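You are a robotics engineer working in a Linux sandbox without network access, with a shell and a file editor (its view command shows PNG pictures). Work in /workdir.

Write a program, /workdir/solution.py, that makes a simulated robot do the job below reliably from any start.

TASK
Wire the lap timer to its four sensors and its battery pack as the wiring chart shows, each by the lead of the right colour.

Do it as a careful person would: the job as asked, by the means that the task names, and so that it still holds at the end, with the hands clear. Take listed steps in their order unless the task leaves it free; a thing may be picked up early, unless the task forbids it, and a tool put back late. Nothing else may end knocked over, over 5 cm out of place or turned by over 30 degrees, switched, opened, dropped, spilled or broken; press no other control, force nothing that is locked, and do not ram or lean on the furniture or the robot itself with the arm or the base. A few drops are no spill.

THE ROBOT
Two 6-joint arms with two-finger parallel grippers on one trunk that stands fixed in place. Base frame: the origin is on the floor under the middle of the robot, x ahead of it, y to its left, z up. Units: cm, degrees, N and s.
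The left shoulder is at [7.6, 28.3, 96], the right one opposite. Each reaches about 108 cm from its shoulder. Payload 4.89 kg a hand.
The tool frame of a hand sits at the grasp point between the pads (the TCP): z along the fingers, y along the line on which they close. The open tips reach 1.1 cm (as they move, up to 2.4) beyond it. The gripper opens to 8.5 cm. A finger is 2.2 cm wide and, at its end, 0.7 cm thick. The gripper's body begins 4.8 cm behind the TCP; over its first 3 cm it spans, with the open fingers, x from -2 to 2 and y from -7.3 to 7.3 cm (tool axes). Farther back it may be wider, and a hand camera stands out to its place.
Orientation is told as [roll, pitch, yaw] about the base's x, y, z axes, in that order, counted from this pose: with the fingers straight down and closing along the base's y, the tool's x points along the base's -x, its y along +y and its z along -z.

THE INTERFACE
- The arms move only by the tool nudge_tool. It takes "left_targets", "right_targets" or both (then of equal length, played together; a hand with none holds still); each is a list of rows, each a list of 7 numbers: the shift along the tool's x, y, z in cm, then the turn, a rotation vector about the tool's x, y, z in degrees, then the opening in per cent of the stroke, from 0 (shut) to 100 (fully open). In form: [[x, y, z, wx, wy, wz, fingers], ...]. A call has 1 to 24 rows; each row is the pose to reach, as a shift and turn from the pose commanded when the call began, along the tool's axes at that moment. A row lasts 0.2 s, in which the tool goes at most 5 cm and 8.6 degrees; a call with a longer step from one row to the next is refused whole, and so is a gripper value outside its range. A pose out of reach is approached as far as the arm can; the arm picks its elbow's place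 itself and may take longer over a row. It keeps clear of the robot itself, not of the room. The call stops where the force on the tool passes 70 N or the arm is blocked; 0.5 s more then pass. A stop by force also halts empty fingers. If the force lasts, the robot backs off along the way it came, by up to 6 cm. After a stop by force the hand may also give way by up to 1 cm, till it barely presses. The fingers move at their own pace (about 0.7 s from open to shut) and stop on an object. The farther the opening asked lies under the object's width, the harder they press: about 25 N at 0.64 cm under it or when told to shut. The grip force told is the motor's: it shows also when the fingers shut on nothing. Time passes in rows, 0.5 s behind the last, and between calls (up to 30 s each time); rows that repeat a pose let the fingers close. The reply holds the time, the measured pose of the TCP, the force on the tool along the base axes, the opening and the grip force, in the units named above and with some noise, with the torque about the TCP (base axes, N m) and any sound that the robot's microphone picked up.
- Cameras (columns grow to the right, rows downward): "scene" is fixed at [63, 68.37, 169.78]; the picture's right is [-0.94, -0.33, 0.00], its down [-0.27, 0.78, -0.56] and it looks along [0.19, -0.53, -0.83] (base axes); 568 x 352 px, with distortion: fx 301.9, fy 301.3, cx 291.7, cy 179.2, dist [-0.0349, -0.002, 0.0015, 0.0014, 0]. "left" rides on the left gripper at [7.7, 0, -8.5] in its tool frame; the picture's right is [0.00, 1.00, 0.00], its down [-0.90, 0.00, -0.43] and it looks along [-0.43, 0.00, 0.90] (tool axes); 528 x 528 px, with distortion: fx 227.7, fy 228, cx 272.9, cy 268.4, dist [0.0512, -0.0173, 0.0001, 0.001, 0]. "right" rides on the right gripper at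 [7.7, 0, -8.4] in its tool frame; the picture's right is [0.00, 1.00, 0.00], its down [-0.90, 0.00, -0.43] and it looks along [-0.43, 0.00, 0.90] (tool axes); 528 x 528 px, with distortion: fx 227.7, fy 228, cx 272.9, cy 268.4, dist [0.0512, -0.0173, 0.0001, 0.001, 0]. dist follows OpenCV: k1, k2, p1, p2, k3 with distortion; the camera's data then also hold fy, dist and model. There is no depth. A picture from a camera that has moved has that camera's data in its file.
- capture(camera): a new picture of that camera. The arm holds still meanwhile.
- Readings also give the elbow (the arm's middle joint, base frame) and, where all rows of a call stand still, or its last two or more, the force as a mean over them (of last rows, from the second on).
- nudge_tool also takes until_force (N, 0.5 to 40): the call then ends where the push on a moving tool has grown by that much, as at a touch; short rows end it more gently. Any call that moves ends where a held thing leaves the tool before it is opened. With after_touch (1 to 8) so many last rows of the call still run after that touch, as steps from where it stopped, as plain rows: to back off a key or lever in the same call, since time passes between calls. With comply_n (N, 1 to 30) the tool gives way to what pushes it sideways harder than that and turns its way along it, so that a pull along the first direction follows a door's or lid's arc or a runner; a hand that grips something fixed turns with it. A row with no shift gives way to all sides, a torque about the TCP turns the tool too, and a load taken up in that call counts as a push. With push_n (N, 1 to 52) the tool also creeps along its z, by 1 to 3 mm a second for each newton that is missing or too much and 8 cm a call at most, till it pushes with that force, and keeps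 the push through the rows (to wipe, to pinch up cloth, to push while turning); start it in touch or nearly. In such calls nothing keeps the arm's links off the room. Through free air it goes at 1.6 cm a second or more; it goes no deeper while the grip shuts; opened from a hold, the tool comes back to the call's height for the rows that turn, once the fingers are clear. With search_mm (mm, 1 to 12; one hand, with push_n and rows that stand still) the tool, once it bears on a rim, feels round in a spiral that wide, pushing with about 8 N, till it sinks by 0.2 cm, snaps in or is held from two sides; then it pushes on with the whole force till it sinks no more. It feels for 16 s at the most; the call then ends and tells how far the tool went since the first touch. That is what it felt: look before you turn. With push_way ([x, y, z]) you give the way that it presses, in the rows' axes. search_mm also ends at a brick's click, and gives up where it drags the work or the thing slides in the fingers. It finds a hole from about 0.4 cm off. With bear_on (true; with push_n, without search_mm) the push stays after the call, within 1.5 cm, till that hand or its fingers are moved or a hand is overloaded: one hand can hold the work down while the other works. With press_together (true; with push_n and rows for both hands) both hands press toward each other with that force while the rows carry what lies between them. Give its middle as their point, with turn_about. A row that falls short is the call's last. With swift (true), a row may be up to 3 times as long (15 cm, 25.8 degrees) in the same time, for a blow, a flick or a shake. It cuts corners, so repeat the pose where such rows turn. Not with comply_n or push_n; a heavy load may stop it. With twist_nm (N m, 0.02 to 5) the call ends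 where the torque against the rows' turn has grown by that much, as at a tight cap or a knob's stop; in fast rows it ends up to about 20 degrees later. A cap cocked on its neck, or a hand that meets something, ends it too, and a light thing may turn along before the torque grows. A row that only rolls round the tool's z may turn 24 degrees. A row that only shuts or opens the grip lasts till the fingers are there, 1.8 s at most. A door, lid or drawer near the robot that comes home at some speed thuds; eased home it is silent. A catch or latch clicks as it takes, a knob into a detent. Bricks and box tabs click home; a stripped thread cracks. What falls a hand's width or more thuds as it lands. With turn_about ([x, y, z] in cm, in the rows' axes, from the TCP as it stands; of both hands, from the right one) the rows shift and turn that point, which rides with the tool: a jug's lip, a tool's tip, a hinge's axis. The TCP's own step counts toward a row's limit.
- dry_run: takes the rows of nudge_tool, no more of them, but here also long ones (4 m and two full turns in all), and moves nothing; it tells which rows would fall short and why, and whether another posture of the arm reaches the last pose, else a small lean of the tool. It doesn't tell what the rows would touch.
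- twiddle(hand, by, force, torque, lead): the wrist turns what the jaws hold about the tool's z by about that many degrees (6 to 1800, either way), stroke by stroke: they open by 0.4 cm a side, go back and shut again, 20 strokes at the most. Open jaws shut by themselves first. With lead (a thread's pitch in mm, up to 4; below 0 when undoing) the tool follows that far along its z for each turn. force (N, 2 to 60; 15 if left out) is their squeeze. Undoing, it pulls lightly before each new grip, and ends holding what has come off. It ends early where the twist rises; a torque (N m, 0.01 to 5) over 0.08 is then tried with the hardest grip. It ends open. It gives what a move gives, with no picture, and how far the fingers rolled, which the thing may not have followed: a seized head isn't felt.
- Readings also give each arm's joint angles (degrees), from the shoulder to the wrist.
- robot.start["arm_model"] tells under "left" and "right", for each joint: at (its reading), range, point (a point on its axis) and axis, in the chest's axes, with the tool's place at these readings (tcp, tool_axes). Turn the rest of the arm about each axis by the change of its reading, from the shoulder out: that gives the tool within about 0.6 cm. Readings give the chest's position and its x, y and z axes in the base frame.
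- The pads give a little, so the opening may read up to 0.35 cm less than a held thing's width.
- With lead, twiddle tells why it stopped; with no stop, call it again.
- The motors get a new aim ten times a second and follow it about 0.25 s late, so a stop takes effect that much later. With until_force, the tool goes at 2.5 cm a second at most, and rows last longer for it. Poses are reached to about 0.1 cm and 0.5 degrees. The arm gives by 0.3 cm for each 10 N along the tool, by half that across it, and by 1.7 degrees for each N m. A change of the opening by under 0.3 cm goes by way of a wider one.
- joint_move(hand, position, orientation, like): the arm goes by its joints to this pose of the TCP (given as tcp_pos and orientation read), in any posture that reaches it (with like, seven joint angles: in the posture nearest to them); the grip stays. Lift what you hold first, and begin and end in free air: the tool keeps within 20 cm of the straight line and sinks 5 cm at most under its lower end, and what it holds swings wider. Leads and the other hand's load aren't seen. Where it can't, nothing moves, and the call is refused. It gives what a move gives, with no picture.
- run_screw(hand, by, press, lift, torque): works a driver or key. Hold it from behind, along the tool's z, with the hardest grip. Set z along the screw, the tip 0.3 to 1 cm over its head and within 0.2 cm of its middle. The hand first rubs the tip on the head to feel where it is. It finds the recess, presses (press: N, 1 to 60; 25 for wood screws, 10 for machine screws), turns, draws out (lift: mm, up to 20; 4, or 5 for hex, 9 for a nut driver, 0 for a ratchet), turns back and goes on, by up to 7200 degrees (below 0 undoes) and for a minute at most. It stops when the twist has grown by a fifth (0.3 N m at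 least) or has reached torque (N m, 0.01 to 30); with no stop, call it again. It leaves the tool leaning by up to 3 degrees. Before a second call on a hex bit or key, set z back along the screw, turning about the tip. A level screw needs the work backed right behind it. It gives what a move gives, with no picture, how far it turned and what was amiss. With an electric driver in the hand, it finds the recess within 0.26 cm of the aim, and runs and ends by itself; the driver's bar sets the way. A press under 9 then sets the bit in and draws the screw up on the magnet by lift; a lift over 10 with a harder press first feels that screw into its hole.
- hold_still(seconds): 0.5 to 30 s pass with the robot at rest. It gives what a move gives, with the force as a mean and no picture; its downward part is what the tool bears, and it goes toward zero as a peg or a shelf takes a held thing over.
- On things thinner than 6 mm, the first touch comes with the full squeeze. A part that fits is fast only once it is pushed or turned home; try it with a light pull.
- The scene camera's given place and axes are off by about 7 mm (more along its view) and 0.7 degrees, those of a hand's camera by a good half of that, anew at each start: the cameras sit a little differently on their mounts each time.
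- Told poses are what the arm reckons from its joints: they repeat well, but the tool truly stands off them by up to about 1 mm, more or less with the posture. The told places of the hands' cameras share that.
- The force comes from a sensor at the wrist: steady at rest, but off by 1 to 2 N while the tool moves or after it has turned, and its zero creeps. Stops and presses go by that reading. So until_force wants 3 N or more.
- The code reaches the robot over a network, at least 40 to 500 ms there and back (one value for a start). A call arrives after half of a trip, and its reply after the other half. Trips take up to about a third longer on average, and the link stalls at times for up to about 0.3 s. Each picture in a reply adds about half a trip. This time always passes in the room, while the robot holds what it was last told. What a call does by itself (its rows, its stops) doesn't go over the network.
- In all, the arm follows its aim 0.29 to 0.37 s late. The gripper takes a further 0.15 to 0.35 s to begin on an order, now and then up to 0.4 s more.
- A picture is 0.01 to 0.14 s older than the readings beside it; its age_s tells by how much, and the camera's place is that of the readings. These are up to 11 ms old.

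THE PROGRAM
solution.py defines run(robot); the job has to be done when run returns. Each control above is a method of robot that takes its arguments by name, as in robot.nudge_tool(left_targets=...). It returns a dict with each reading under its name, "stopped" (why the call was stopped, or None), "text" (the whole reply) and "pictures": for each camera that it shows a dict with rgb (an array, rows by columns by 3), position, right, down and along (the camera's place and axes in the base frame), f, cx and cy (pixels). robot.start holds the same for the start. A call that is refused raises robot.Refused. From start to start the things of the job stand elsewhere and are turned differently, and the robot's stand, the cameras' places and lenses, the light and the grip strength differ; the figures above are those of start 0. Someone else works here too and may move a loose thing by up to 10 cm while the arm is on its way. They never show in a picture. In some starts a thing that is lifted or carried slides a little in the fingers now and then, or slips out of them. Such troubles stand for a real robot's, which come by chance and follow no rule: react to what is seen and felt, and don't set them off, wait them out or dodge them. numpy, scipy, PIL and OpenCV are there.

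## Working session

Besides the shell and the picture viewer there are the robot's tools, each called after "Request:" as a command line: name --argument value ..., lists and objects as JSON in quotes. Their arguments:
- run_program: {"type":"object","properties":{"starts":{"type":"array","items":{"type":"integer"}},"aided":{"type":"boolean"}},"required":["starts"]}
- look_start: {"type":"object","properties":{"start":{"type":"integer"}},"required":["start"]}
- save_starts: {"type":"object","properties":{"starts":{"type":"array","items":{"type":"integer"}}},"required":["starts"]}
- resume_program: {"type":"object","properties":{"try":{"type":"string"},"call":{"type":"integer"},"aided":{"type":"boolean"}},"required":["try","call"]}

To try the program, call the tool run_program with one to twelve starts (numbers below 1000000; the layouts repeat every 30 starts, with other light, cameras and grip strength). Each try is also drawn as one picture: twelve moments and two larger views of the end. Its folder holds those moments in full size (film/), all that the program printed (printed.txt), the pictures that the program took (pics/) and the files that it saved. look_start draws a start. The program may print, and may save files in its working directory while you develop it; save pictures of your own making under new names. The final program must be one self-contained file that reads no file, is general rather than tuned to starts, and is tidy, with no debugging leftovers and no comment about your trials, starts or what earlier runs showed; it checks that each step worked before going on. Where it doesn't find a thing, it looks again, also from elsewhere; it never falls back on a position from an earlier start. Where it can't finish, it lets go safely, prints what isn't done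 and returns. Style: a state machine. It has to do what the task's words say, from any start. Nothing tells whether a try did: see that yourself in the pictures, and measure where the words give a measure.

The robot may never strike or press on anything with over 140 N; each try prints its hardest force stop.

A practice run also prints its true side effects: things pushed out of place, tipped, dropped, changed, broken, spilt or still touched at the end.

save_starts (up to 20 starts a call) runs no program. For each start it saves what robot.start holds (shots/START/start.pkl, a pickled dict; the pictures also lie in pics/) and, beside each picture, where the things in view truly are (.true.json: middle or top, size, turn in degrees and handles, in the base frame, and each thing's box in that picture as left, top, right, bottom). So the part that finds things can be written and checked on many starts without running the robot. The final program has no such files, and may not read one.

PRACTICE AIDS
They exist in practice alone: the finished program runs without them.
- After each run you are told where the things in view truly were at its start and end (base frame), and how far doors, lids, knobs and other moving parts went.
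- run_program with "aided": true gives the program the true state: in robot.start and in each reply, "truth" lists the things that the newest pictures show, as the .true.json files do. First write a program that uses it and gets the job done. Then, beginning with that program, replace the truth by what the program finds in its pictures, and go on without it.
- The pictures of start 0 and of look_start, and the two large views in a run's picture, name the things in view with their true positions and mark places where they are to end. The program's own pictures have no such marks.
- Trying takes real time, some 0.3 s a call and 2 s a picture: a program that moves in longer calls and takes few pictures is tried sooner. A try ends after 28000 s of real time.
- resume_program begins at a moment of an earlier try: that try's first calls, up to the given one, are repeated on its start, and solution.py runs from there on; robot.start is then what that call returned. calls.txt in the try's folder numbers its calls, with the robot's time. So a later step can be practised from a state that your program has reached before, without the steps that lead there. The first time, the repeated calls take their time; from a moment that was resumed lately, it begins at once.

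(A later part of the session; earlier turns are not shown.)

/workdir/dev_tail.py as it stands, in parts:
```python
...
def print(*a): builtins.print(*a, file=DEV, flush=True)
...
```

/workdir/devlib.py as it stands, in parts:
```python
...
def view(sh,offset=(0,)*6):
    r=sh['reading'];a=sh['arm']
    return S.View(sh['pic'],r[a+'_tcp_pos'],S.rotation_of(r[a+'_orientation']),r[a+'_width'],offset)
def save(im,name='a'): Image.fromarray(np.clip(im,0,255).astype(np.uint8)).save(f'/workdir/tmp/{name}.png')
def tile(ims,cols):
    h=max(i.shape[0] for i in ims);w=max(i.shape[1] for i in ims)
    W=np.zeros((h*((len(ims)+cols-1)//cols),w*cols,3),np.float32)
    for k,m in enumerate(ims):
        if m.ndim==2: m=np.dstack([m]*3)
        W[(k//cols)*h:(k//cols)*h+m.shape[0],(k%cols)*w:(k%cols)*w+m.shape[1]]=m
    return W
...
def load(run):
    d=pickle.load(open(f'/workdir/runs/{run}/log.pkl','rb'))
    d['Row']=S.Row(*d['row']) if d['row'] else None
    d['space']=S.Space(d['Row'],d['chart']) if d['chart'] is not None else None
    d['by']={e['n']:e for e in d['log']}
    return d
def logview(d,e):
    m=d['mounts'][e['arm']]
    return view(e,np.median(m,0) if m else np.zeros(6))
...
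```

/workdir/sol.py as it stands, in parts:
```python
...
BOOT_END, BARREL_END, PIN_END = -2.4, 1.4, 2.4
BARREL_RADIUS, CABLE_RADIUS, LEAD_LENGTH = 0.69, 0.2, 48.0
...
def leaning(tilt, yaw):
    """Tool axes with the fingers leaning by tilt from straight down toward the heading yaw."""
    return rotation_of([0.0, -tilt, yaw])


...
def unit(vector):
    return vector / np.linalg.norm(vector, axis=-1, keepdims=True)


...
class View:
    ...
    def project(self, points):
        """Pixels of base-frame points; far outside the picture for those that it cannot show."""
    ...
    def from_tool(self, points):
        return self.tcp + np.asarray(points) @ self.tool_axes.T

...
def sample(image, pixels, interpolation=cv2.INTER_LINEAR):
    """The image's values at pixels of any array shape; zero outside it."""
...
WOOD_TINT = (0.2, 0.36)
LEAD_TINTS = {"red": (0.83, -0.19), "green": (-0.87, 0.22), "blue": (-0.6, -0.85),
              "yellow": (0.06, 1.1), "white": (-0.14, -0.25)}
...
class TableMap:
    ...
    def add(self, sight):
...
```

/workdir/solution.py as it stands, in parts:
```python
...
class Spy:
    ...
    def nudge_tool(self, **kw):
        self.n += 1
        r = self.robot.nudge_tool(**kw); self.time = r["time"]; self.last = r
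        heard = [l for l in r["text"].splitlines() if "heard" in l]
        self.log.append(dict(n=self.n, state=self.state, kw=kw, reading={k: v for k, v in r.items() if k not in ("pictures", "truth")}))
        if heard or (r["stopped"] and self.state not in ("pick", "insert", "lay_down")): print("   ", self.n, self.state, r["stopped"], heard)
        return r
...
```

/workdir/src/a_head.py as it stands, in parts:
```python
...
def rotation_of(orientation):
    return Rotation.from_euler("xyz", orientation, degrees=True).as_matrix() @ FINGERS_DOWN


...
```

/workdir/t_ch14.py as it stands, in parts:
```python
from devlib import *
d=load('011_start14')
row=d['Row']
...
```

View /workdir/tmp/b.png

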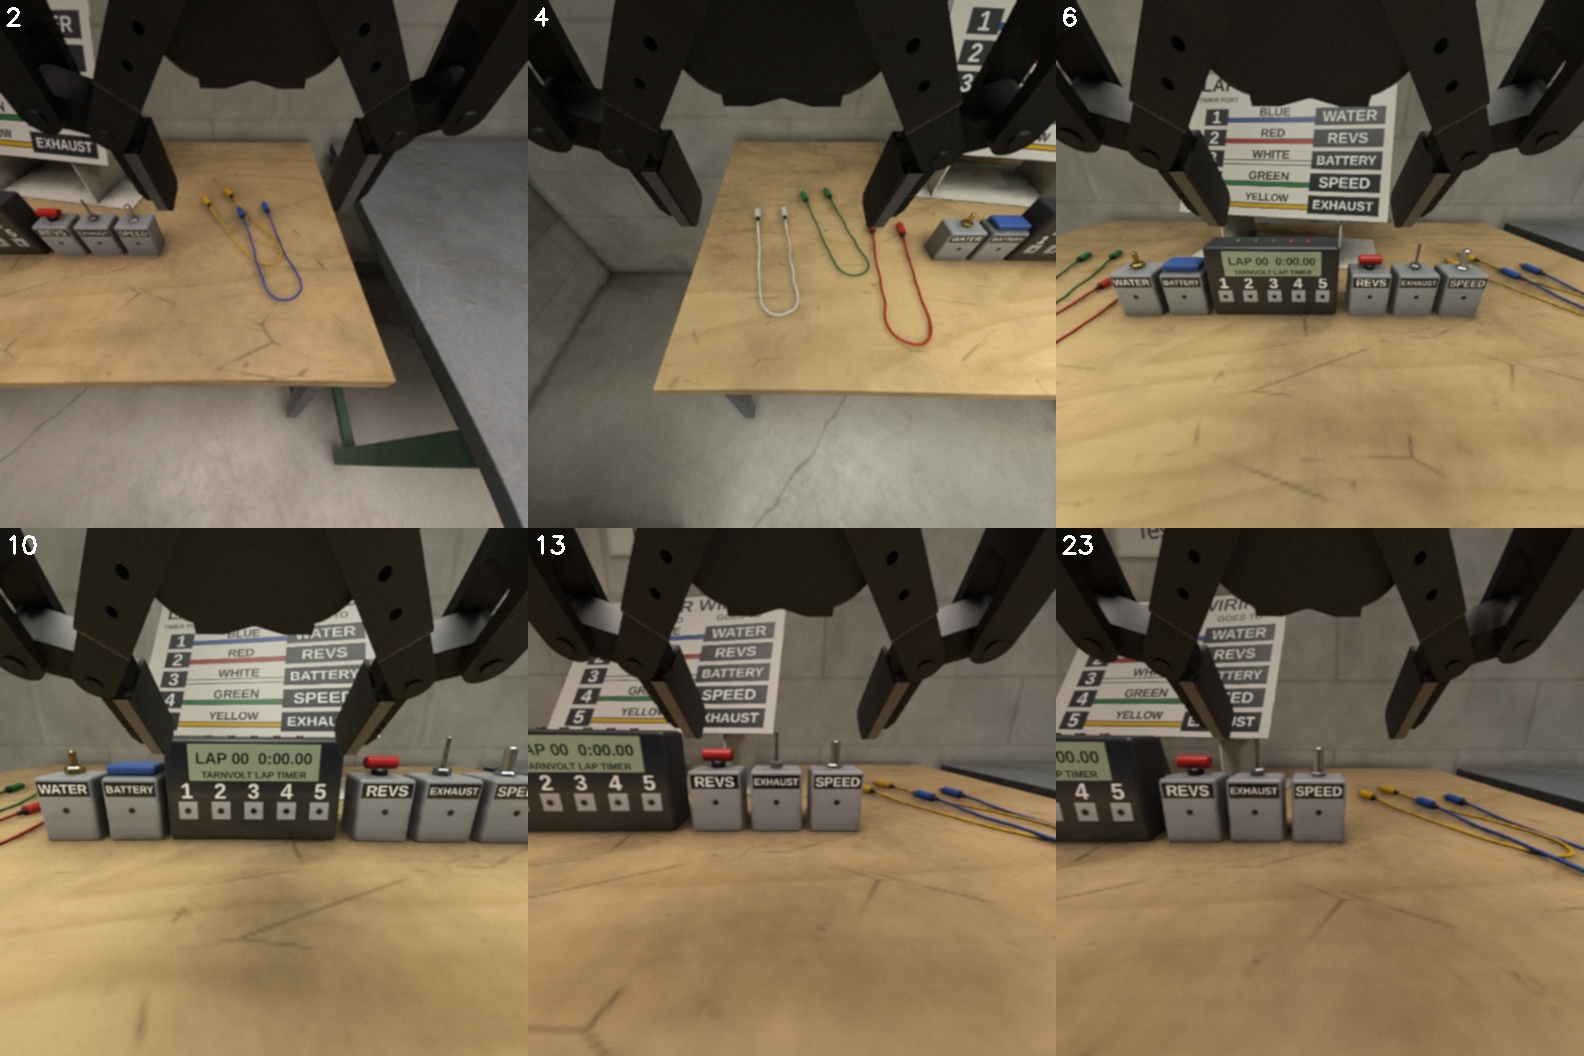

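```bash
cd /workdir
cat t_held.py; python3 - <<'EOF'
from devlib import *
d=load('011_start5')
e=[e for e in d['log'] if 'pic' in e and e['state']=='insert'][0]
print([t for t in e['truth'] if 'plug' in t['name']][:2])
ims=[]
for run in ('011_start5','011_start8','011_start1'):
    d=load(run)
    es=[e for e in d['log'] if 'pic' in e and e['state']=='insert']
    seen=set()
    for e in es:
        key=(e['colour'],e['socket'],tuple(np.round(e['held'],2)))
        if key in seen: continue
        seen.add(key)
        v=logview(d,e); c=v.project(v.from_tool(e['held'])).round().astype(int)
        im=np.rot90(v.rgb[c[1]-60:c[1]+60,c[0]-40:c[0]+40],2)
        im=cv2.resize(np.ascontiguousarray(im),None,fx=2.4,fy=2.4,interpolation=cv2.INTER_CUBIC); cv2.putText(im,f"{run[-1]}:{e['n']} t{e['tilt']}",(3,15),0,0.5,(255,255,255),1); ims.append(im)
print(len(ims)); save(tile(ims[:32],8))
EOF
```

```text
from devlib import *
np.set_printoptions(linewidth=200,precision=2,suppress=True)
for run in sys.argv[1:]:
    d=load(run); print('==',run)
    for e in d['log']:
        if 'pic' in e and e['state']=='insert' and e['truth']:
            v=logview(d,e); c=v.from_tool(e['held'])
            T=[t for t in e['truth'] if t['name']==e['colour']+' plug']
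            if not T: print(e['n'],'no truth'); continue
            t=min(T,key=lambda t:np.linalg.norm(t['centre']-c))
            nxt=[d['by'][k] for k in range(e['n']+1,e['n']+3) if k in d['by'] and 'kw' in d['by'][k]]
            print(e['n'],e['colour'],e['arm'][0],e['tilt'],np.array(t['centre'])-c,t['tilt'],t['yaw'],'w',v.width,[('S' if 'snap' in x['reading']['text'] else '')+str(np.round(x['reading'][e['arm']+'_ft_force']))[1:-1] for x in nxt][-1:])
[{'name': 'blue plug', 'centre': [81.6, -46.3, 74.8], 'size': [1.4, 1.4, 4.8], 'yaw': 24.0, 'tilt': 98, 'foot_top_z': [73.6, 76.1]}, {'name': 'blue plug', 'centre': [76.2, -4.2, 76.9], 'size': [1.4, 1.4, 4.8], 'yaw': -89.0, 'tilt': 90, 'foot_top_z': [76.2, 77.6]}]
31
```

View /workdir/tmp/a.png

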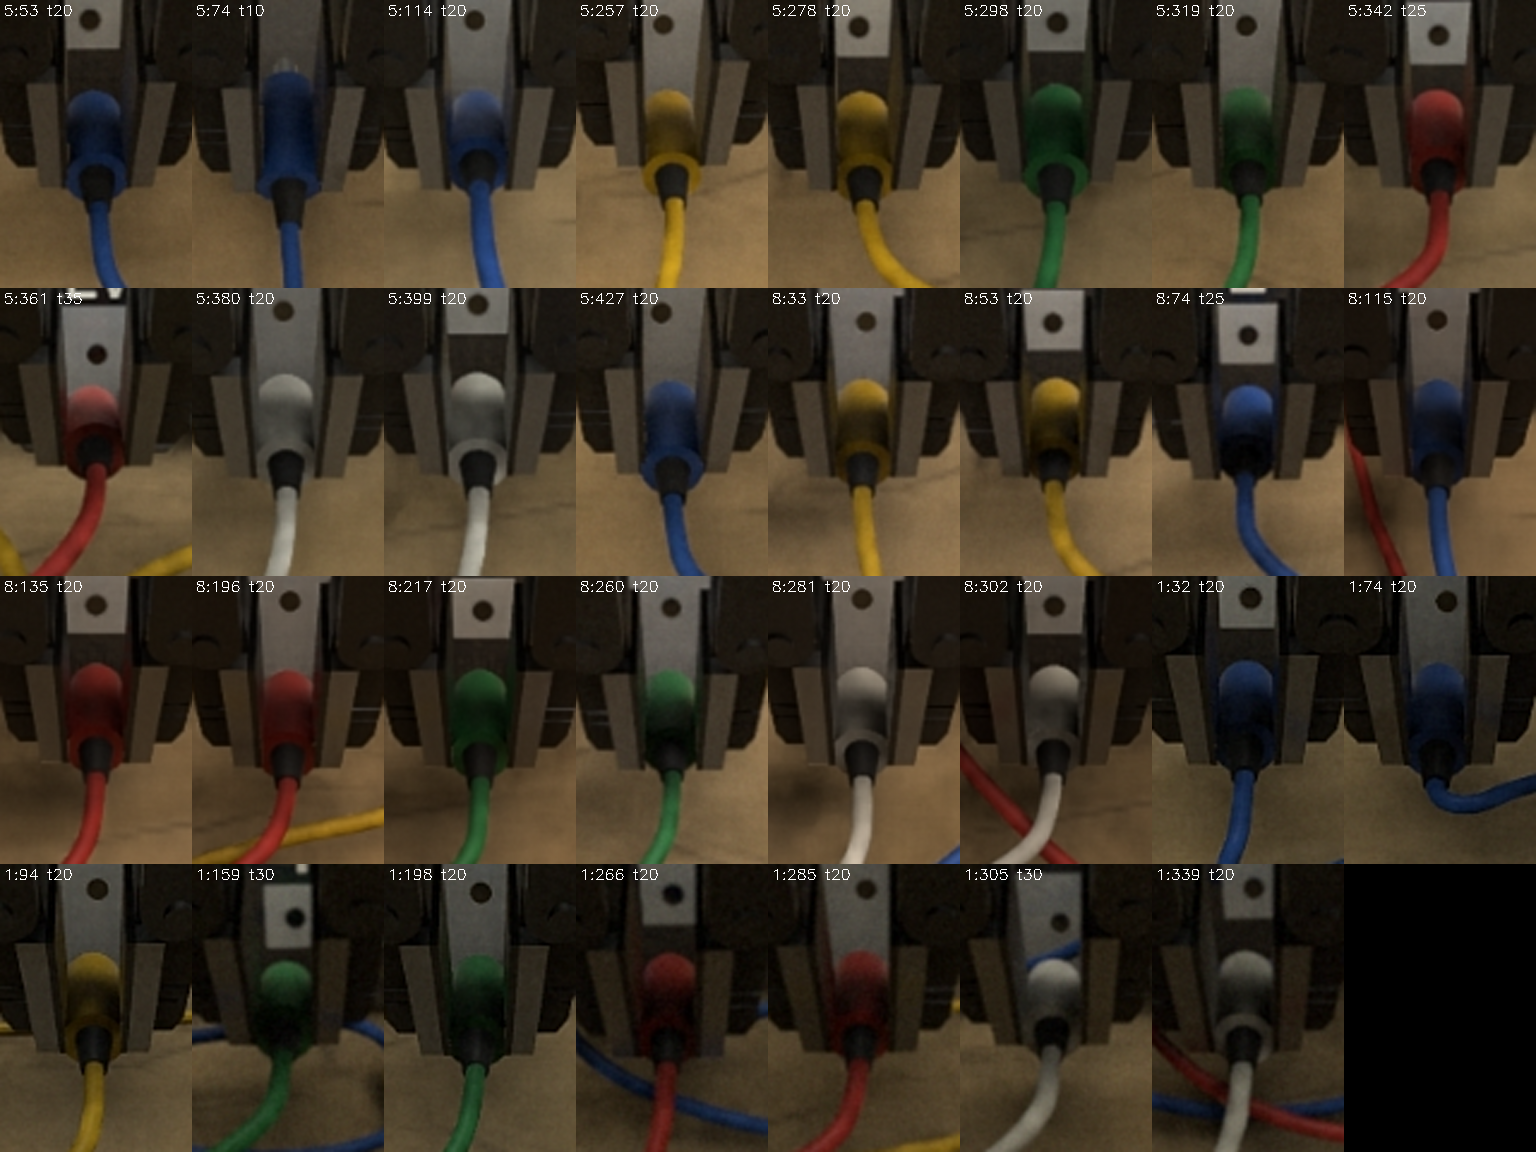

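```bash
cd /workdir && cat > src/f_zheld.py <<'EOF'
@dataclass
class Held:
    """How a plug lies in the fingers: its middle and its axis in the tool frame."""
    middle: np.ndarray
    axis: np.ndarray

    def seen(self, view):
        """The same, with both ends raised or lowered to where a picture shows them; None if it does not."""
        level = np.log(cv2.GaussianBlur(view.rgb, (0, 0), 0.6) + 8)
        axis = view.tool_axes @ self.axis
        across = view.tool_axes[:, 1]
        up = np.cross(axis, across)
        rises, sides = np.meshgrid(np.arange(-1.3, 1.31, 0.02), np.arange(-0.3, 0.31, 0.06), indexing="ij")
        shifts = view.from_tool(self.middle) + rises[..., None] * up + sides[..., None] * across

        def steps(along, radius, angles):
            rim = np.outer(np.cos(np.radians(angles)), up) + np.outer(np.sin(np.radians(angles)), across)
            inner, outer = (view.project(shifts[..., None, :] + along * axis + (radius + gap) * rim) for gap in (-0.1, 0.1))
            return sample(level, inner) - sample(level, outer)

        front = steps(BARREL_END, BARREL_RADIUS, np.arange(-50, 51, 10))
        front = np.linalg.norm(front.mean(axis=2), axis=-1) - 0.5 * np.linalg.norm(front.std(axis=2), axis=-1)
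        back = steps(BOOT_END, CABLE_RADIUS, np.arange(-60, 61, 20)).max(axis=-1).mean(axis=2)
        self.dbg = [(rises.flat[s.argmax()], sides.flat[s.argmax()], s.max()) for s in (front, back)]
        return self.dbg
EOF
cat > t_held2.py <<'EOF'
from devlib import *
np.set_printoptions(linewidth=200,precision=2,suppress=True)
for run in sys.argv[1:]:
    d=load(run); print('==',run); seen=set()
    for e in d['log']:
        if 'pic' in e and e['state']=='insert' and e['truth']:
            key=(e['colour'],e['socket'],tuple(np.round(e['held'],2)))
            v=logview(d,e); c=v.from_tool(e['held'])
            T=[t for t in e['truth'] if t['name']==e['colour']+' plug']
            t=min(T,key=lambda t:np.linalg.norm(t['centre']-c))
            h=S.Held(e['held'],S.leaning(e['tilt'],0).T@[1,0,0])
            (f,fs,fq),(b,bs,bq)=h.seen(v)
            print(e['n'],e['colour'][:3],e['tilt'],np.array(t['centre'])-c,t['tilt']-90,t['yaw'],f'| front {f:.2f} {fs:.2f} q{fq:.2f} back {b:.2f} {bs:.2f} q{bq:.2f} pitch {np.degrees((f-b)/3.8):.1f}')
EOF
python3 t_held2.py 011_start5 011_start8 011_start1
```

```text
== 011_start5
53 blu 20 [-0.07  0.02 -0.05] 0 -89.0 | front 0.00 -0.06 q0.99 back -0.02 -0.06 q0.84 pitch 0.3
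74 blu 10 [-0.09 -0.01  0.24] 10 94.0 | front 0.28 0.00 q0.57 back -0.24 0.00 q0.82 pitch 7.8
79 blu 10 [-0.13 -0.02  0.25] 10 95.0 | front 0.22 -0.06 q0.57 back -0.32 0.00 q0.80 pitch 8.1
84 blu 10 [-0.19  0.01  0.26] 10 94.0 | front 0.22 0.00 q0.58 back -0.32 0.00 q0.83 pitch 8.1
89 blu 10 [-0.15 -0.05  0.22] 10 95.0 | front 0.24 0.00 q0.56 back -0.32 0.00 q0.82 pitch 8.4
114 blu 20 [-0.09  0.05  0.15] -9 95.0 | front -0.54 0.00 q0.28 back 0.60 0.00 q0.80 pitch -17.2
119 blu 20 [-0.12 -0.    0.14] -9 93.0 | front -0.58 -0.06 q0.28 back 0.54 -0.06 q0.87 pitch -16.9
124 blu 20 [-0.15  0.06  0.17] -8 94.0 | front -0.52 0.00 q0.28 back 0.50 0.00 q0.82 pitch -15.4
129 blu 20 [-0.1   0.03  0.21] -7 93.0 | front -0.60 0.00 q0.32 back 0.50 0.00 q0.85 pitch -16.6
257 yel 20 [ 0.04  0.05 -0.04] 0 -89.0 | front -0.68 -0.06 q0.40 back 0.10 -0.06 q1.01 pitch -11.8
278 yel 20 [ 0.01 -0.   -0.07] 0 -90.0 | front -0.04 -0.06 q1.48 back 0.02 0.00 q1.11 pitch -0.9
298 gre 20 [ 0.07 -0.01  0.07] 0 -90.0 | front 0.98 0.06 q0.92 back 0.12 0.00 q0.65 pitch 13.0
319 gre 20 [0.05 0.   0.04] 0 -90.0 | front -0.48 0.00 q0.38 back 0.10 0.00 q0.71 pitch -8.7
342 red 25 [ 0.06  0.06 -0.01] 1 -89.0 | front 0.04 0.00 q1.12 back 0.10 0.00 q0.85 pitch -0.9
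361 red 35 [0.04 0.01 0.02] 0 -88.0 | front -0.98 -0.12 q1.07 back 0.06 -0.06 q1.07 pitch -15.7
380 whi 20 [0.06 0.01 0.01] 0 -89.0 | front 0.02 0.00 q0.70 back 0.08 0.00 q1.37 pitch -0.9
399 whi 20 [0.06 0.01 0.06] 0 -90.0 | front 0.06 0.00 q2.13 back 0.08 0.00 q1.27 pitch -0.3
427 blu 20 [-0.06 -0.06 -0.07] 1 91.0 | front -0.14 0.00 q0.39 back -0.16 0.00 q0.87 pitch 0.3
== 011_start8
33 yel 20 [ 0.07 -0.03  0.03] 1 -90.0 | front -0.80 0.00 q0.46 back 0.02 0.06 q0.98 pitch -12.4
53 yel 20 [ 0.2  -0.05 -0.03] 0 -91.0 | front 0.02 -0.06 q1.47 back 0.16 0.00 q0.92 pitch -2.1
74 blu 25 [ 0.2  -0.05  0.02] -1 -91.0 | front -0.02 0.00 q1.17 back 0.14 0.06 q1.11 pitch -2.4
115 blu 20 [ 0.07  0.02 -0.07] 0 -91.0 | front 1.30 -0.30 q0.44 back -0.04 0.00 q0.87 pitch 20.2
135 red 20 [0.06 0.03 0.01] 0 -90.0 | front 0.04 0.00 q0.94 back 0.10 0.00 q0.84 pitch -0.9
196 red 20 [-0.05  0.05 -0.09] 0 -90.0 | front -0.14 0.00 q0.48 back -0.08 0.00 q0.85 pitch -0.9
217 gre 20 [-0.09 -0.01 -0.04] 0 -90.0 | front 0.84 0.12 q0.84 back -0.06 -0.06 q0.65 pitch 13.6
260 gre 20 [ 0.21  0.04 -0.05] 0 -89.0 | front -0.74 0.00 q0.34 back 0.78 0.00 q0.64 pitch -22.9
281 whi 20 [-0.02 -0.01 -0.03] 0 -90.0 | front -0.08 0.00 q0.65 back -0.08 0.00 q1.29 pitch 0.0
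302 whi 20 [ 0.26  0.03 -0.11] 1 -90.0 | front 0.04 0.00 q2.30 back 0.08 0.06 q1.29 pitch -0.6
== 011_start1
32 blu 20 [0.08 0.   0.11] 0 -90.0 | front 0.08 0.00 q1.27 back 0.12 0.00 q1.22 pitch -0.6
74 blu 20 [-0.13  0.04  0.15] 1 92.0 | front -0.78 0.06 q0.47 back -0.14 0.00 q1.10 pitch -9.6
94 yel 20 [ 0.06  0.   -0.02] 0 -89.0 | front -0.06 0.06 q0.55 back 0.02 0.00 q1.18 pitch -1.2
159 gre 30 [-0.01 -0.1   0.06] 0 -90.0 | front 0.00 0.06 q1.41 back -0.22 -0.30 q0.68 pitch 3.3
198 gre 20 [ 0.01 -0.08 -0.  ] 0 -91.0 | front 1.30 -0.30 q0.51 back -0.10 0.06 q0.83 pitch 21.1
266 red 20 [ 0.08 -0.14  0.02] 0 -90.0 | front 0.00 0.00 q1.03 back 0.06 0.00 q0.88 pitch -0.9
285 red 20 [-0.08 -0.15  0.08] 0 -90.0 | front -0.04 0.06 q0.54 back 0.10 0.00 q0.75 pitch -2.1
305 whi 30 [-0.06 -0.09  0.02] 0 -89.0 | front -0.02 0.06 q1.36 back 0.02 0.00 q1.42 pitch -0.6
310 whi 30 [-0.22 -0.08  0.  ] 0 -91.0 | front -0.06 0.00 q1.01 back -0.04 0.06 q1.07 pitch -0.3
315 whi 30 [-0.22 -0.13 -0.04] -4 -89.0 | front -0.20 0.00 q0.89 back 0.04 0.06 q1.39 pitch -3.6
320 whi 30 [-0.3  -0.13  0.03] 3 -91.0 | front -0.06 0.06 q0.83 back -0.30 0.06 q1.46 pitch 3.6
339 whi 20 [ 0.06 -0.08  0.09] 0 -90.0 | front 0.04 0.06 q2.12 back 0.06 0.06 q1.42 pitch -0.3
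```

```bash
cd /workdir && cat > src/f_zheld.py <<'EOF'
@dataclass
class Held:
    """How a plug lies in the fingers: its middle and its axis in the tool frame."""
    middle: np.ndarray
    axis: np.ndarray

    def seen(self, view, colour):
        """The same, with both ends raised or lowered to where a picture shows them; None if it does not."""
        level = np.log(cv2.GaussianBlur(view.rgb, (0, 0), 0.6) + 8)
        bright = level.mean(axis=2)
        tinted = (level[..., :2] - level[..., 1:]) @ unit(np.add(LEAD_TINTS[colour], WOOD_TINT)).astype(np.float32)
        axis = view.tool_axes @ self.axis
        across = view.tool_axes[:, 1]
        up = np.cross(axis, across)
        rises, sides = np.meshgrid(np.arange(-1.3, 1.31, 0.02), np.arange(-0.24, 0.25, 0.06), indexing="ij")
        shifts = view.from_tool(self.middle) + rises[..., None] * up + sides[..., None] * across

        def steps(image, along, radius, angles):
            rim = np.outer(np.cos(np.radians(angles)), up) + np.outer(np.sin(np.radians(angles)), across)
            inner, outer = (view.project(shifts[..., None, :] + along * axis + (radius + gap) * rim) for gap in (-0.1, 0.1))
            return sample(image, inner) - sample(image, outer)

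        front = steps(bright if colour == "white" else tinted, BARREL_END, BARREL_RADIUS, np.arange(-50, 51, 10))
        front = front.mean(axis=2) - 0.5 * front.std(axis=2)
        back = steps(level.max(axis=2), BOOT_END, CABLE_RADIUS, np.arange(-60, 61, 20)).mean(axis=2)
        return [(rises.flat[s.argmax()], sides.flat[s.argmax()], s.max()) for s in (front, back)]
EOF
sed -i 's/h.seen(v)/h.seen(v,e["colour"])/' t_held2.py; python3 t_held2.py 011_start5 011_start8 011_start1 | cut -c1-140
```

```text
== 011_start5
53 blu 20 [-0.07  0.02 -0.05] 0 -89.0 | front 0.02 -0.06 q0.49 back -0.02 -0.06 q0.73 pitch 0.6
74 blu 10 [-0.09 -0.01  0.24] 10 94.0 | front 0.28 0.00 q0.42 back -0.24 0.00 q0.69 pitch 7.8
79 blu 10 [-0.13 -0.02  0.25] 10 95.0 | front 0.22 -0.06 q0.41 back -0.34 -0.06 q0.68 pitch 8.4
84 blu 10 [-0.19  0.01  0.26] 10 94.0 | front 0.22 0.00 q0.43 back -0.34 0.00 q0.71 pitch 8.4
89 blu 10 [-0.15 -0.05  0.22] 10 95.0 | front 0.24 0.00 q0.42 back -0.34 0.00 q0.70 pitch 8.7
114 blu 20 [-0.09  0.05  0.15] -9 95.0 | front -0.10 0.00 q0.25 back 0.60 0.00 q0.79 pitch -10.6
119 blu 20 [-0.12 -0.    0.14] -9 93.0 | front -0.06 -0.06 q0.26 back 0.54 -0.06 q0.87 pitch -9.0
124 blu 20 [-0.15  0.06  0.17] -8 94.0 | front -0.04 0.00 q0.26 back 0.50 0.00 q0.82 pitch -8.1
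129 blu 20 [-0.1   0.03  0.21] -7 93.0 | front -0.02 0.00 q0.27 back 0.50 0.00 q0.84 pitch -7.8
257 yel 20 [ 0.04  0.05 -0.04] 0 -89.0 | front -0.04 0.00 q0.47 back 0.10 -0.06 q1.01 pitch -2.1
278 yel 20 [ 0.01 -0.   -0.07] 0 -90.0 | front 0.08 0.00 q0.45 back 0.02 0.00 q1.11 pitch 0.9
298 gre 20 [ 0.07 -0.01  0.07] 0 -90.0 | front 0.10 0.00 q0.37 back 0.12 0.00 q0.63 pitch -0.3
319 gre 20 [0.05 0.   0.04] 0 -90.0 | front 0.00 0.00 q0.37 back 0.10 0.00 q0.69 pitch -1.5
342 red 25 [ 0.06  0.06 -0.01] 1 -89.0 | front 0.10 0.00 q0.39 back 0.10 0.00 q0.85 pitch 0.0
361 red 35 [0.04 0.01 0.02] 0 -88.0 | front -0.02 0.00 q0.36 back 0.06 -0.06 q1.07 pitch -1.2
380 whi 20 [0.06 0.01 0.01] 0 -89.0 | front 0.02 0.00 q0.41 back 0.08 0.00 q1.22 pitch -0.9
399 whi 20 [0.06 0.01 0.06] 0 -90.0 | front 0.06 0.00 q1.23 back 0.10 0.00 q1.15 pitch -0.6
427 blu 20 [-0.06 -0.06 -0.07] 1 91.0 | front -0.12 -0.06 q0.35 back -0.16 0.00 q0.76 pitch 0.6
== 011_start8
33 yel 20 [ 0.07 -0.03  0.03] 1 -90.0 | front -0.04 0.00 q0.51 back 0.04 0.06 q0.97 pitch -1.2
53 yel 20 [ 0.2  -0.05 -0.03] 0 -91.0 | front 0.12 -0.12 q0.40 back 0.16 0.00 q0.92 pitch -0.6
74 blu 25 [ 0.2  -0.05  0.02] -1 -91.0 | front 0.02 0.00 q0.45 back 0.14 0.06 q1.05 pitch -1.8
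115 blu 20 [ 0.07  0.02 -0.07] 0 -91.0 | front -0.12 0.00 q0.39 back -0.04 0.00 q0.77 pitch -1.2
135 red 20 [0.06 0.03 0.01] 0 -90.0 | front 0.04 0.00 q0.37 back 0.10 0.00 q0.84 pitch -0.9
196 red 20 [-0.05  0.05 -0.09] 0 -90.0 | front -0.12 0.00 q0.49 back -0.08 0.00 q0.85 pitch -0.6
217 gre 20 [-0.09 -0.01 -0.04] 0 -90.0 | front -0.04 0.00 q0.42 back -0.08 0.00 q0.62 pitch 0.6
260 gre 20 [ 0.21  0.04 -0.05] 0 -89.0 | front -0.10 0.00 q0.41 back 0.72 0.00 q0.59 pitch -12.4
281 whi 20 [-0.02 -0.01 -0.03] 0 -90.0 | front -0.08 0.00 q0.37 back -0.08 0.00 q1.12 pitch 0.0
302 whi 20 [ 0.26  0.03 -0.11] 1 -90.0 | front 0.04 0.00 q1.33 back 0.08 0.00 q1.17 pitch -0.6
== 011_start1
32 blu 20 [0.08 0.   0.11] 0 -90.0 | front 0.10 0.00 q0.48 back 0.12 0.00 q1.14 pitch -0.3
74 blu 20 [-0.13  0.04  0.15] 1 92.0 | front -0.02 0.00 q0.42 back -0.14 0.00 q1.03 pitch 1.8
94 yel 20 [ 0.06  0.   -0.02] 0 -89.0 | front -0.08 0.06 q0.58 back 0.02 0.00 q1.18 pitch -1.5
159 gre 30 [-0.01 -0.1   0.06] 0 -90.0 | front 0.08 0.06 q0.35 back 0.00 0.06 q0.59 pitch 1.2
198 gre 20 [ 0.01 -0.08 -0.  ] 0 -91.0 | front -0.12 0.00 q0.44 back -0.06 0.00 q0.82 pitch -0.9
266 red 20 [ 0.08 -0.14  0.02] 0 -90.0 | front 0.06 0.00 q0.40 back 0.06 0.00 q0.88 pitch 0.0
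285 red 20 [-0.08 -0.15  0.08] 0 -90.0 | front -0.02 0.06 q0.49 back 0.10 0.00 q0.75 pitch -1.8
305 whi 30 [-0.06 -0.09  0.02] 0 -89.0 | front -0.02 0.06 q0.78 back 0.02 0.00 q1.29 pitch -0.6
310 whi 30 [-0.22 -0.08  0.  ] 0 -91.0 | front -0.06 0.00 q0.58 back -0.06 0.06 q0.97 pitch 0.0
315 whi 30 [-0.22 -0.13 -0.04] -4 -89.0 | front -0.20 0.00 q0.52 back 0.06 0.06 q1.26 pitch -3.9
320 whi 30 [-0.3  -0.13  0.03] 3 -91.0 | front -0.06 0.06 q0.48 back -0.28 0.06 q1.31 pitch 3.3
339 whi 20 [ 0.06 -0.08  0.09] 0 -90.0 | front 0.04 0.06 q1.22 back 0.06 0.06 q1.21 pitch -0.3
```

```bash
cd /workdir
sed -n 18,24p runs/005_start0/calls.txt | cut -c1-200; cp solution.py tmp/solution_dev_011.py
cat src/a_head.py > solution.py; cat >> solution.py <<'EOF'

def run(robot):
    r = robot.start
    R = rotation_of([0, -25, 0])
    def go(goal, step=0.5, **kw):
        nonlocal r, cmd
        n = max(1, int(np.ceil(np.linalg.norm(goal - cmd) / step)))
        rows = [[*map(float, ((goal - cmd) * (k + 1) / n) @ R), 0, 0, 0, 0] for k in range(n)]
        r = robot.nudge_tool(left_targets=rows, **kw)
        cmd = np.array(r["left_tcp_pos"]) if r["stopped"] else goal
        print(r["time"], r["left_tcp_pos"], r["left_orientation"], r["left_ft_force"], r["left_width"], r["stopped"], [l for l in r["text"].splitlines() if "heard" in l])
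    cmd = np.array(r["left_tcp_pos"]); print(cmd)
    for dy, dz in ((0.0, 0.45), (0.35, -0.3)):
        go(np.array([77.0, 16.48 + dy, 79.58 + dz]))
        go(np.array([80.5, 16.48 + dy, 79.58 + dz]), step=0.16, until_force=5)
        r = robot.nudge_tool(left_targets=[[0, 0, 0, 0, 0, 0, 0]] * 2, push_n=20, search_mm=5, push_way=list(map(float, R[0])))
        print(r["text"][:1500] if dy == 0 else [l for l in r["text"].splitlines() if "heard" in l or "stop" in l or "felt" in l or "time" in l or "left_tcp" in l])
        cmd = np.array(r["left_tcp_pos"])
        go(cmd - [3, 0, 0])
EOF
```

```text
18 29.2 s nudge_tool
19 29.5 s capture
20 31.7 s nudge_tool
21 32.0 s capture
22 32.5 s capture
23 35.9 s nudge_tool
24 36.2 s capture
```

Request:
resume_program --try "runs/005_start0" --call 21

```text
start 0: the program ran to its end; ended at 84 s after 8 calls; force stops 0; side effects: wj white lead b is still touched; picture: runs/012_start0/film.png
truly, at the start (base frame, cm): blue lead middle [89.0, -51.1, 74.3]; blue plug middle [99.0, -41.3, 74.7], turned -58.0 degrees; blue plug middle [102.1, -46.2, 74.7], turned -58.0 degrees; red lead middle [87.3, 30.5, 74.3]; red plug middle [100.9, 32.1, 74.7], turned -93.0 degrees; red plug middle [100.6, 26.3, 74.7], turned -93.0 degrees; white lead middle [76.3, 55.2, 74.3]; white plug middle [90.3, 55.2, 74.7], turned -102.0 degrees; white plug middle [89.1, 49.5, 74.7], turned -102.0 degrees; green lead middle [75.7, 38.9, 74.3]; green plug middle [89.7, 37.9, 74.7], turned -106.0 degrees; green plug middle [88.1, 32.3, 74.7], turned -106.0 degrees; yellow lead middle [96.8, -25.3, 74.3]; yellow plug middle [110.5, -28.4, 74.7], turned -115.0 degrees; yellow plug middle [108.1, -33.7, 74.7], turned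 -115.0 degrees
truly, at the end (base frame, cm): blue lead middle [89.0, -51.1, 74.3]; blue plug middle [99.0, -41.3, 74.7], turned -58.0 degrees; blue plug middle [102.1, -46.2, 74.7], turned -58.0 degrees; red lead middle [87.3, 30.5, 74.3]; red plug middle [100.9, 32.1, 74.7], turned -93.0 degrees; red plug middle [100.6, 26.3, 74.7], turned -93.0 degrees; white lead middle [71.0, 32.4, 75.5]; white plug middle [84.9, 49.2, 74.6], turned -45.0 degrees; white plug middle [77.2, 17.3, 77.5], turned -85.0 degrees; green lead middle [75.7, 38.9, 74.3]; green plug middle [89.7, 37.9, 74.7], turned -106.0 degrees; green plug middle [88.1, 32.3, 74.7], turned -106.0 degrees; yellow lead middle [96.8, -25.3, 74.3]; yellow plug middle [110.5, -28.4, 74.7], turned -115.0 degrees; yellow plug middle [108.1, -33.7, 74.7], turned -115.0 degrees; wiring chart middle [116.2, 1.4, 92.3], turned -102.0 degrees
[73.01 16.29 79.49]
35.0 [77.01, 16.51, 79.96] [-0.1, -24.8, 0.2] [-0.8, -0.2, 0.1] 1.41 None []
38.7 [78.82, 16.5, 79.82] [0.1, -24.7, 0.1] [3.1, -0.1, -2.3] 1.41 stopped in row 14 (left hand): the force on the tool changed by as much as was asked; the commanded pose now lies on the row's line, as far along as the tool got []
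time: 56.8
left_tcp_pos: [79.75, 16.59, 79.86]
left_orientation: [-1.4, -21.1, -0.4]
left_ft_force: [-1.5, 1.3, -0.7]
left_mean force: [-7.47, 0.65, 0.62]
left_ft_torque: [-0.07, 0.01, -0.02]
left_width: 1.29
left_gripper_force: 24.0
left_joint angles: [9.7, 45.7, 0.0, 87.6, 154.3, 91.9, 8.7]
left_elbow: [35.91, 36.2, 125.7]
right_tcp_pos: [55.01, -40.0, 109.97]
right_orientation: [0.0, 0.0, 0.0]
right_ft_force: [0.1, 0.0, 0.0]
right_mean force: [-0.11, 0.35, -0.1]
right_ft_torque: [-0.02, 0.02, -0.01]
right_width: 8.52
right_gripper_force: 0.0
right_joint angles: [-13.5, -2.4, 0.0, 98.7, 96.3, 90.0, -13.5]
right_elbow: [4.4, -40.89, 138.51]
left joints allow a turn about the tool's z of: [180.0, -160.0]
the left tool went since the first touch: [0.85, 0.09, 0.01]
chest position: [-0.01, -0.0, 96.01]
chest axes: [[1.0, -0.0001, 0.0], [0.0001, 1.0, 0.0001], [0.0, -0.0001, 1.0]]
heard: snap
stopped in row 2 (left hand): it sank and bears again, or is held from two sides; the commanded pose is now the measured one
59.0 [76.76, 16.64, 80.02] [-1.4, -21.0, -0.4] [0.7, 0.8, 0.2] 1.29 None ['heard: pop']
60.3 [77.04, 16.9, 79.41] [-1.4, -21.0, -0.4] [0.4, 1.2, 0.4] 1.29 None []
64.1 [78.87, 16.85, 79.21] [-1.4, -21.0, -0.4] [-0.9, -0.7, -1.0] 1.29 stopped in row 15 (left hand): the force on the tool changed by as much as was asked; the commanded pose now lies on the row's line, as far along as the tool got []
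['time: 81.7', 'left_tcp_pos: [79.38, 17.15, 79.02]']
83.9 [76.74, 17.36, 79.78] [0.1, -13.7, -1.0] [0.4, 0.3, -0.5] 1.29 None []
```

```bash
cd /workdir
cat > src/f_zheld.py <<'EOF'
@dataclass
class Held:
    """How a plug lies in the fingers: its middle in the tool frame, and the hand's tilt at which it is level."""
    middle: np.ndarray
    tilt: float

    @property
    def axes(self):
        """The plug's axis, the line across it and its up, in the tool frame."""
        return leaning(self.tilt, 0.0)

    def seen(self, view, colour):
        """The same, with both ends raised or lowered to where a picture shows them; None if it does not."""
        level = np.log(cv2.GaussianBlur(view.rgb, (0, 0), 0.6) + 8)
        tinted = (level[..., :2] - level[..., 1:]) @ unit(np.add(LEAD_TINTS[colour], WOOD_TINT)).astype(np.float32)
        like = level.mean(axis=2) if colour == "white" else tinted
        rises, angles, held = np.arange(-1.3, 1.31, 0.02), np.radians(np.arange(-50, 51, 10)), self
        for _ in range(3):
            axis, across, up = held.axes
            rim = np.outer(np.cos(angles), up) + np.outer(np.sin(angles), across)
            found = []
            for image, along, radius in ((like, BARREL_END, BARREL_RADIUS), (like + level.max(axis=2), BOOT_END, CABLE_RADIUS)):
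                centres = held.middle + along * axis + rises[:, None, None] * up
                inner, outer = (sample(image, view.project(view.from_tool(centres + (radius + gap) * rim)))
                                for gap in (-0.1, 0.1))
                edge = (inner - outer).mean(axis=1) - 0.5 * (inner - outer).std(axis=1)
                if edge.max() < 0.15:
                    return None
                found.append(rises[edge.argmax()])
            slope = (found[0] - found[1]) / (BARREL_END - BOOT_END)
            held = Held(held.middle + (found[0] - slope * BARREL_END) * up, held.tilt - np.degrees(np.arctan(slope)))
        return held
EOF
cat > t_held2.py <<'EOF'
from devlib import *
np.set_printoptions(linewidth=200,precision=2,suppress=True)
for run in sys.argv[1:]:
    d=load(run); print('==',run); seen=set()
    for e in d['log']:
        if 'pic' in e and e['state']=='insert' and e['truth']:
            h=S.Held(*e['held']) if isinstance(e['held'],tuple) else S.Held(e['held'],e['tilt'])
            v=logview(d,e); c=v.from_tool(h.middle)
            T=[t for t in e['truth'] if t['name']==e['colour']+' plug']
            t=min(T,key=lambda t:np.linalg.norm(t['centre']-c))
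            g=h.seen(v,e['colour'])
            print(e['n'],e['colour'][:3],np.array(t['centre'])-c,t['tilt']-90,'|',g and f"{(v.from_tool(g.middle)-c)[2]:.2f} {h.tilt-g.tilt:.1f}",end=' ;  ')
EOF
python3 t_held2.py 011_start5 011_start8 011_start1
python3 - <<'EOF'
import pickle,numpy as np
P=[]
for s in range(30):
    st=pickle.load(open(f'/workdir/shots/{s}/start.pkl','rb'))
    P.append(list(st['pictures']['scene']['position'])+list(st['left_tcp_pos'])+list(st['right_tcp_pos'])+list(st['chest position']))
P=np.array(P); print(); print(P.min(0).round(1)); print(P.max(0).round(1)); print(np.add(st['chest position'],st['arm_model']['left']['point'][0]))
EOF
```

```text
== 011_start5
53 blu [-0.07  0.02 -0.05] 0 | 0.01 0.6 ;  74 blu [-0.09 -0.01  0.24] 10 | 0.15 9.3 ;  79 blu [-0.13 -0.02  0.25] 10 | 0.08 9.6 ;  84 blu [-0.19  0.01  0.26] 10 | 0.10 9.9 ;  89 blu [-0.15 -0.05  0.22] 10 | 0.10 9.6 ;  114 blu [-0.09  0.05  0.15] -9 | 0.12 -10.4 ;  119 blu [-0.12 -0.    0.14] -9 | 0.13 -9.3 ;  124 blu [-0.15  0.06  0.17] -8 | 0.13 -7.8 ;  129 blu [-0.1   0.03  0.21] -7 | 0.14 -7.5 ;  257 yel [ 0.04  0.05 -0.04] 0 | -0.00 -2.4 ;  278 yel [ 0.01 -0.   -0.07] 0 | 0.06 0.9 ;  298 gre [ 0.07 -0.01  0.07] 0 | 0.09 -0.6 ;  319 gre [0.05 0.   0.04] 0 | 0.04 -1.5 ;  342 red [ 0.06  0.06 -0.01] 1 | 0.10 0.0 ;  361 red [0.04 0.01 0.02] 0 | 0.01 -1.2 ;  380 whi [0.06 0.01 0.01] 0 | 0.04 -1.5 ;  399 whi [0.06 0.01 0.06] 0 | 0.07 -0.6 ;  427 blu [-0.06 -0.06 -0.07] 1 | -0.13 0.3 ;  == 011_start8
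33 yel [ 0.07 -0.03  0.03] 1 | -0.01 -1.2 ;  53 yel [ 0.2  -0.05 -0.03] 0 | 0.13 -0.6 ;  74 blu [ 0.2  -0.05  0.02] -1 | 0.06 -1.8 ;  115 blu [ 0.07  0.02 -0.07] 0 | -0.09 -1.2 ;  135 red [0.06 0.03 0.01] 0 | 0.06 -0.9 ;  196 red [-0.05  0.05 -0.09] 0 | -0.11 -1.2 ;  217 gre [-0.09 -0.01 -0.04] 0 | -0.05 0.3 ;  260 gre [ 0.21  0.04 -0.05] 0 | -0.05 -2.7 ;  281 whi [-0.02 -0.01 -0.03] 0 | -0.08 0.0 ;  302 whi [ 0.26  0.03 -0.11] 1 | 0.05 -0.3 ;  == 011_start1
32 blu [0.08 0.   0.11] 0 | 0.11 -0.3 ;  74 blu [-0.13  0.04  0.15] 1 | -0.04 1.5 ;  94 yel [ 0.06  0.   -0.02] 0 | -0.06 -1.8 ;  159 gre [-0.01 -0.1   0.06] 0 | 0.05 1.2 ;  198 gre [ 0.01 -0.08 -0.  ] 0 | -0.11 -0.6 ;  266 red [ 0.08 -0.14  0.02] 0 | 0.06 0.0 ;  285 red [-0.08 -0.15  0.08] 0 | 0.03 -2.1 ;  305 whi [-0.06 -0.09  0.02] 0 | 0.01 -0.3 ;  310 whi [-0.22 -0.08  0.  ] 0 | -0.05 -0.3 ;  315 whi [-0.22 -0.13 -0.04] -4 | -0.12 -3.9 ;  320 whi [-0.3  -0.13  0.03] 3 | -0.13 3.6 ;  339 whi [ 0.06 -0.08  0.09] 0 | 0.05 -0.3 ;  
[ -11.6 -105.   142.8   37.4   16.2  103.2   40.4  -61.5  103.1   -0.
   -0.    96. ]
[ 70.9 127.9 233.6  69.   63.2 113.8  68.5 -12.  113.7   0.    0.   96. ]
[ 6.   42.01 96.01]
```

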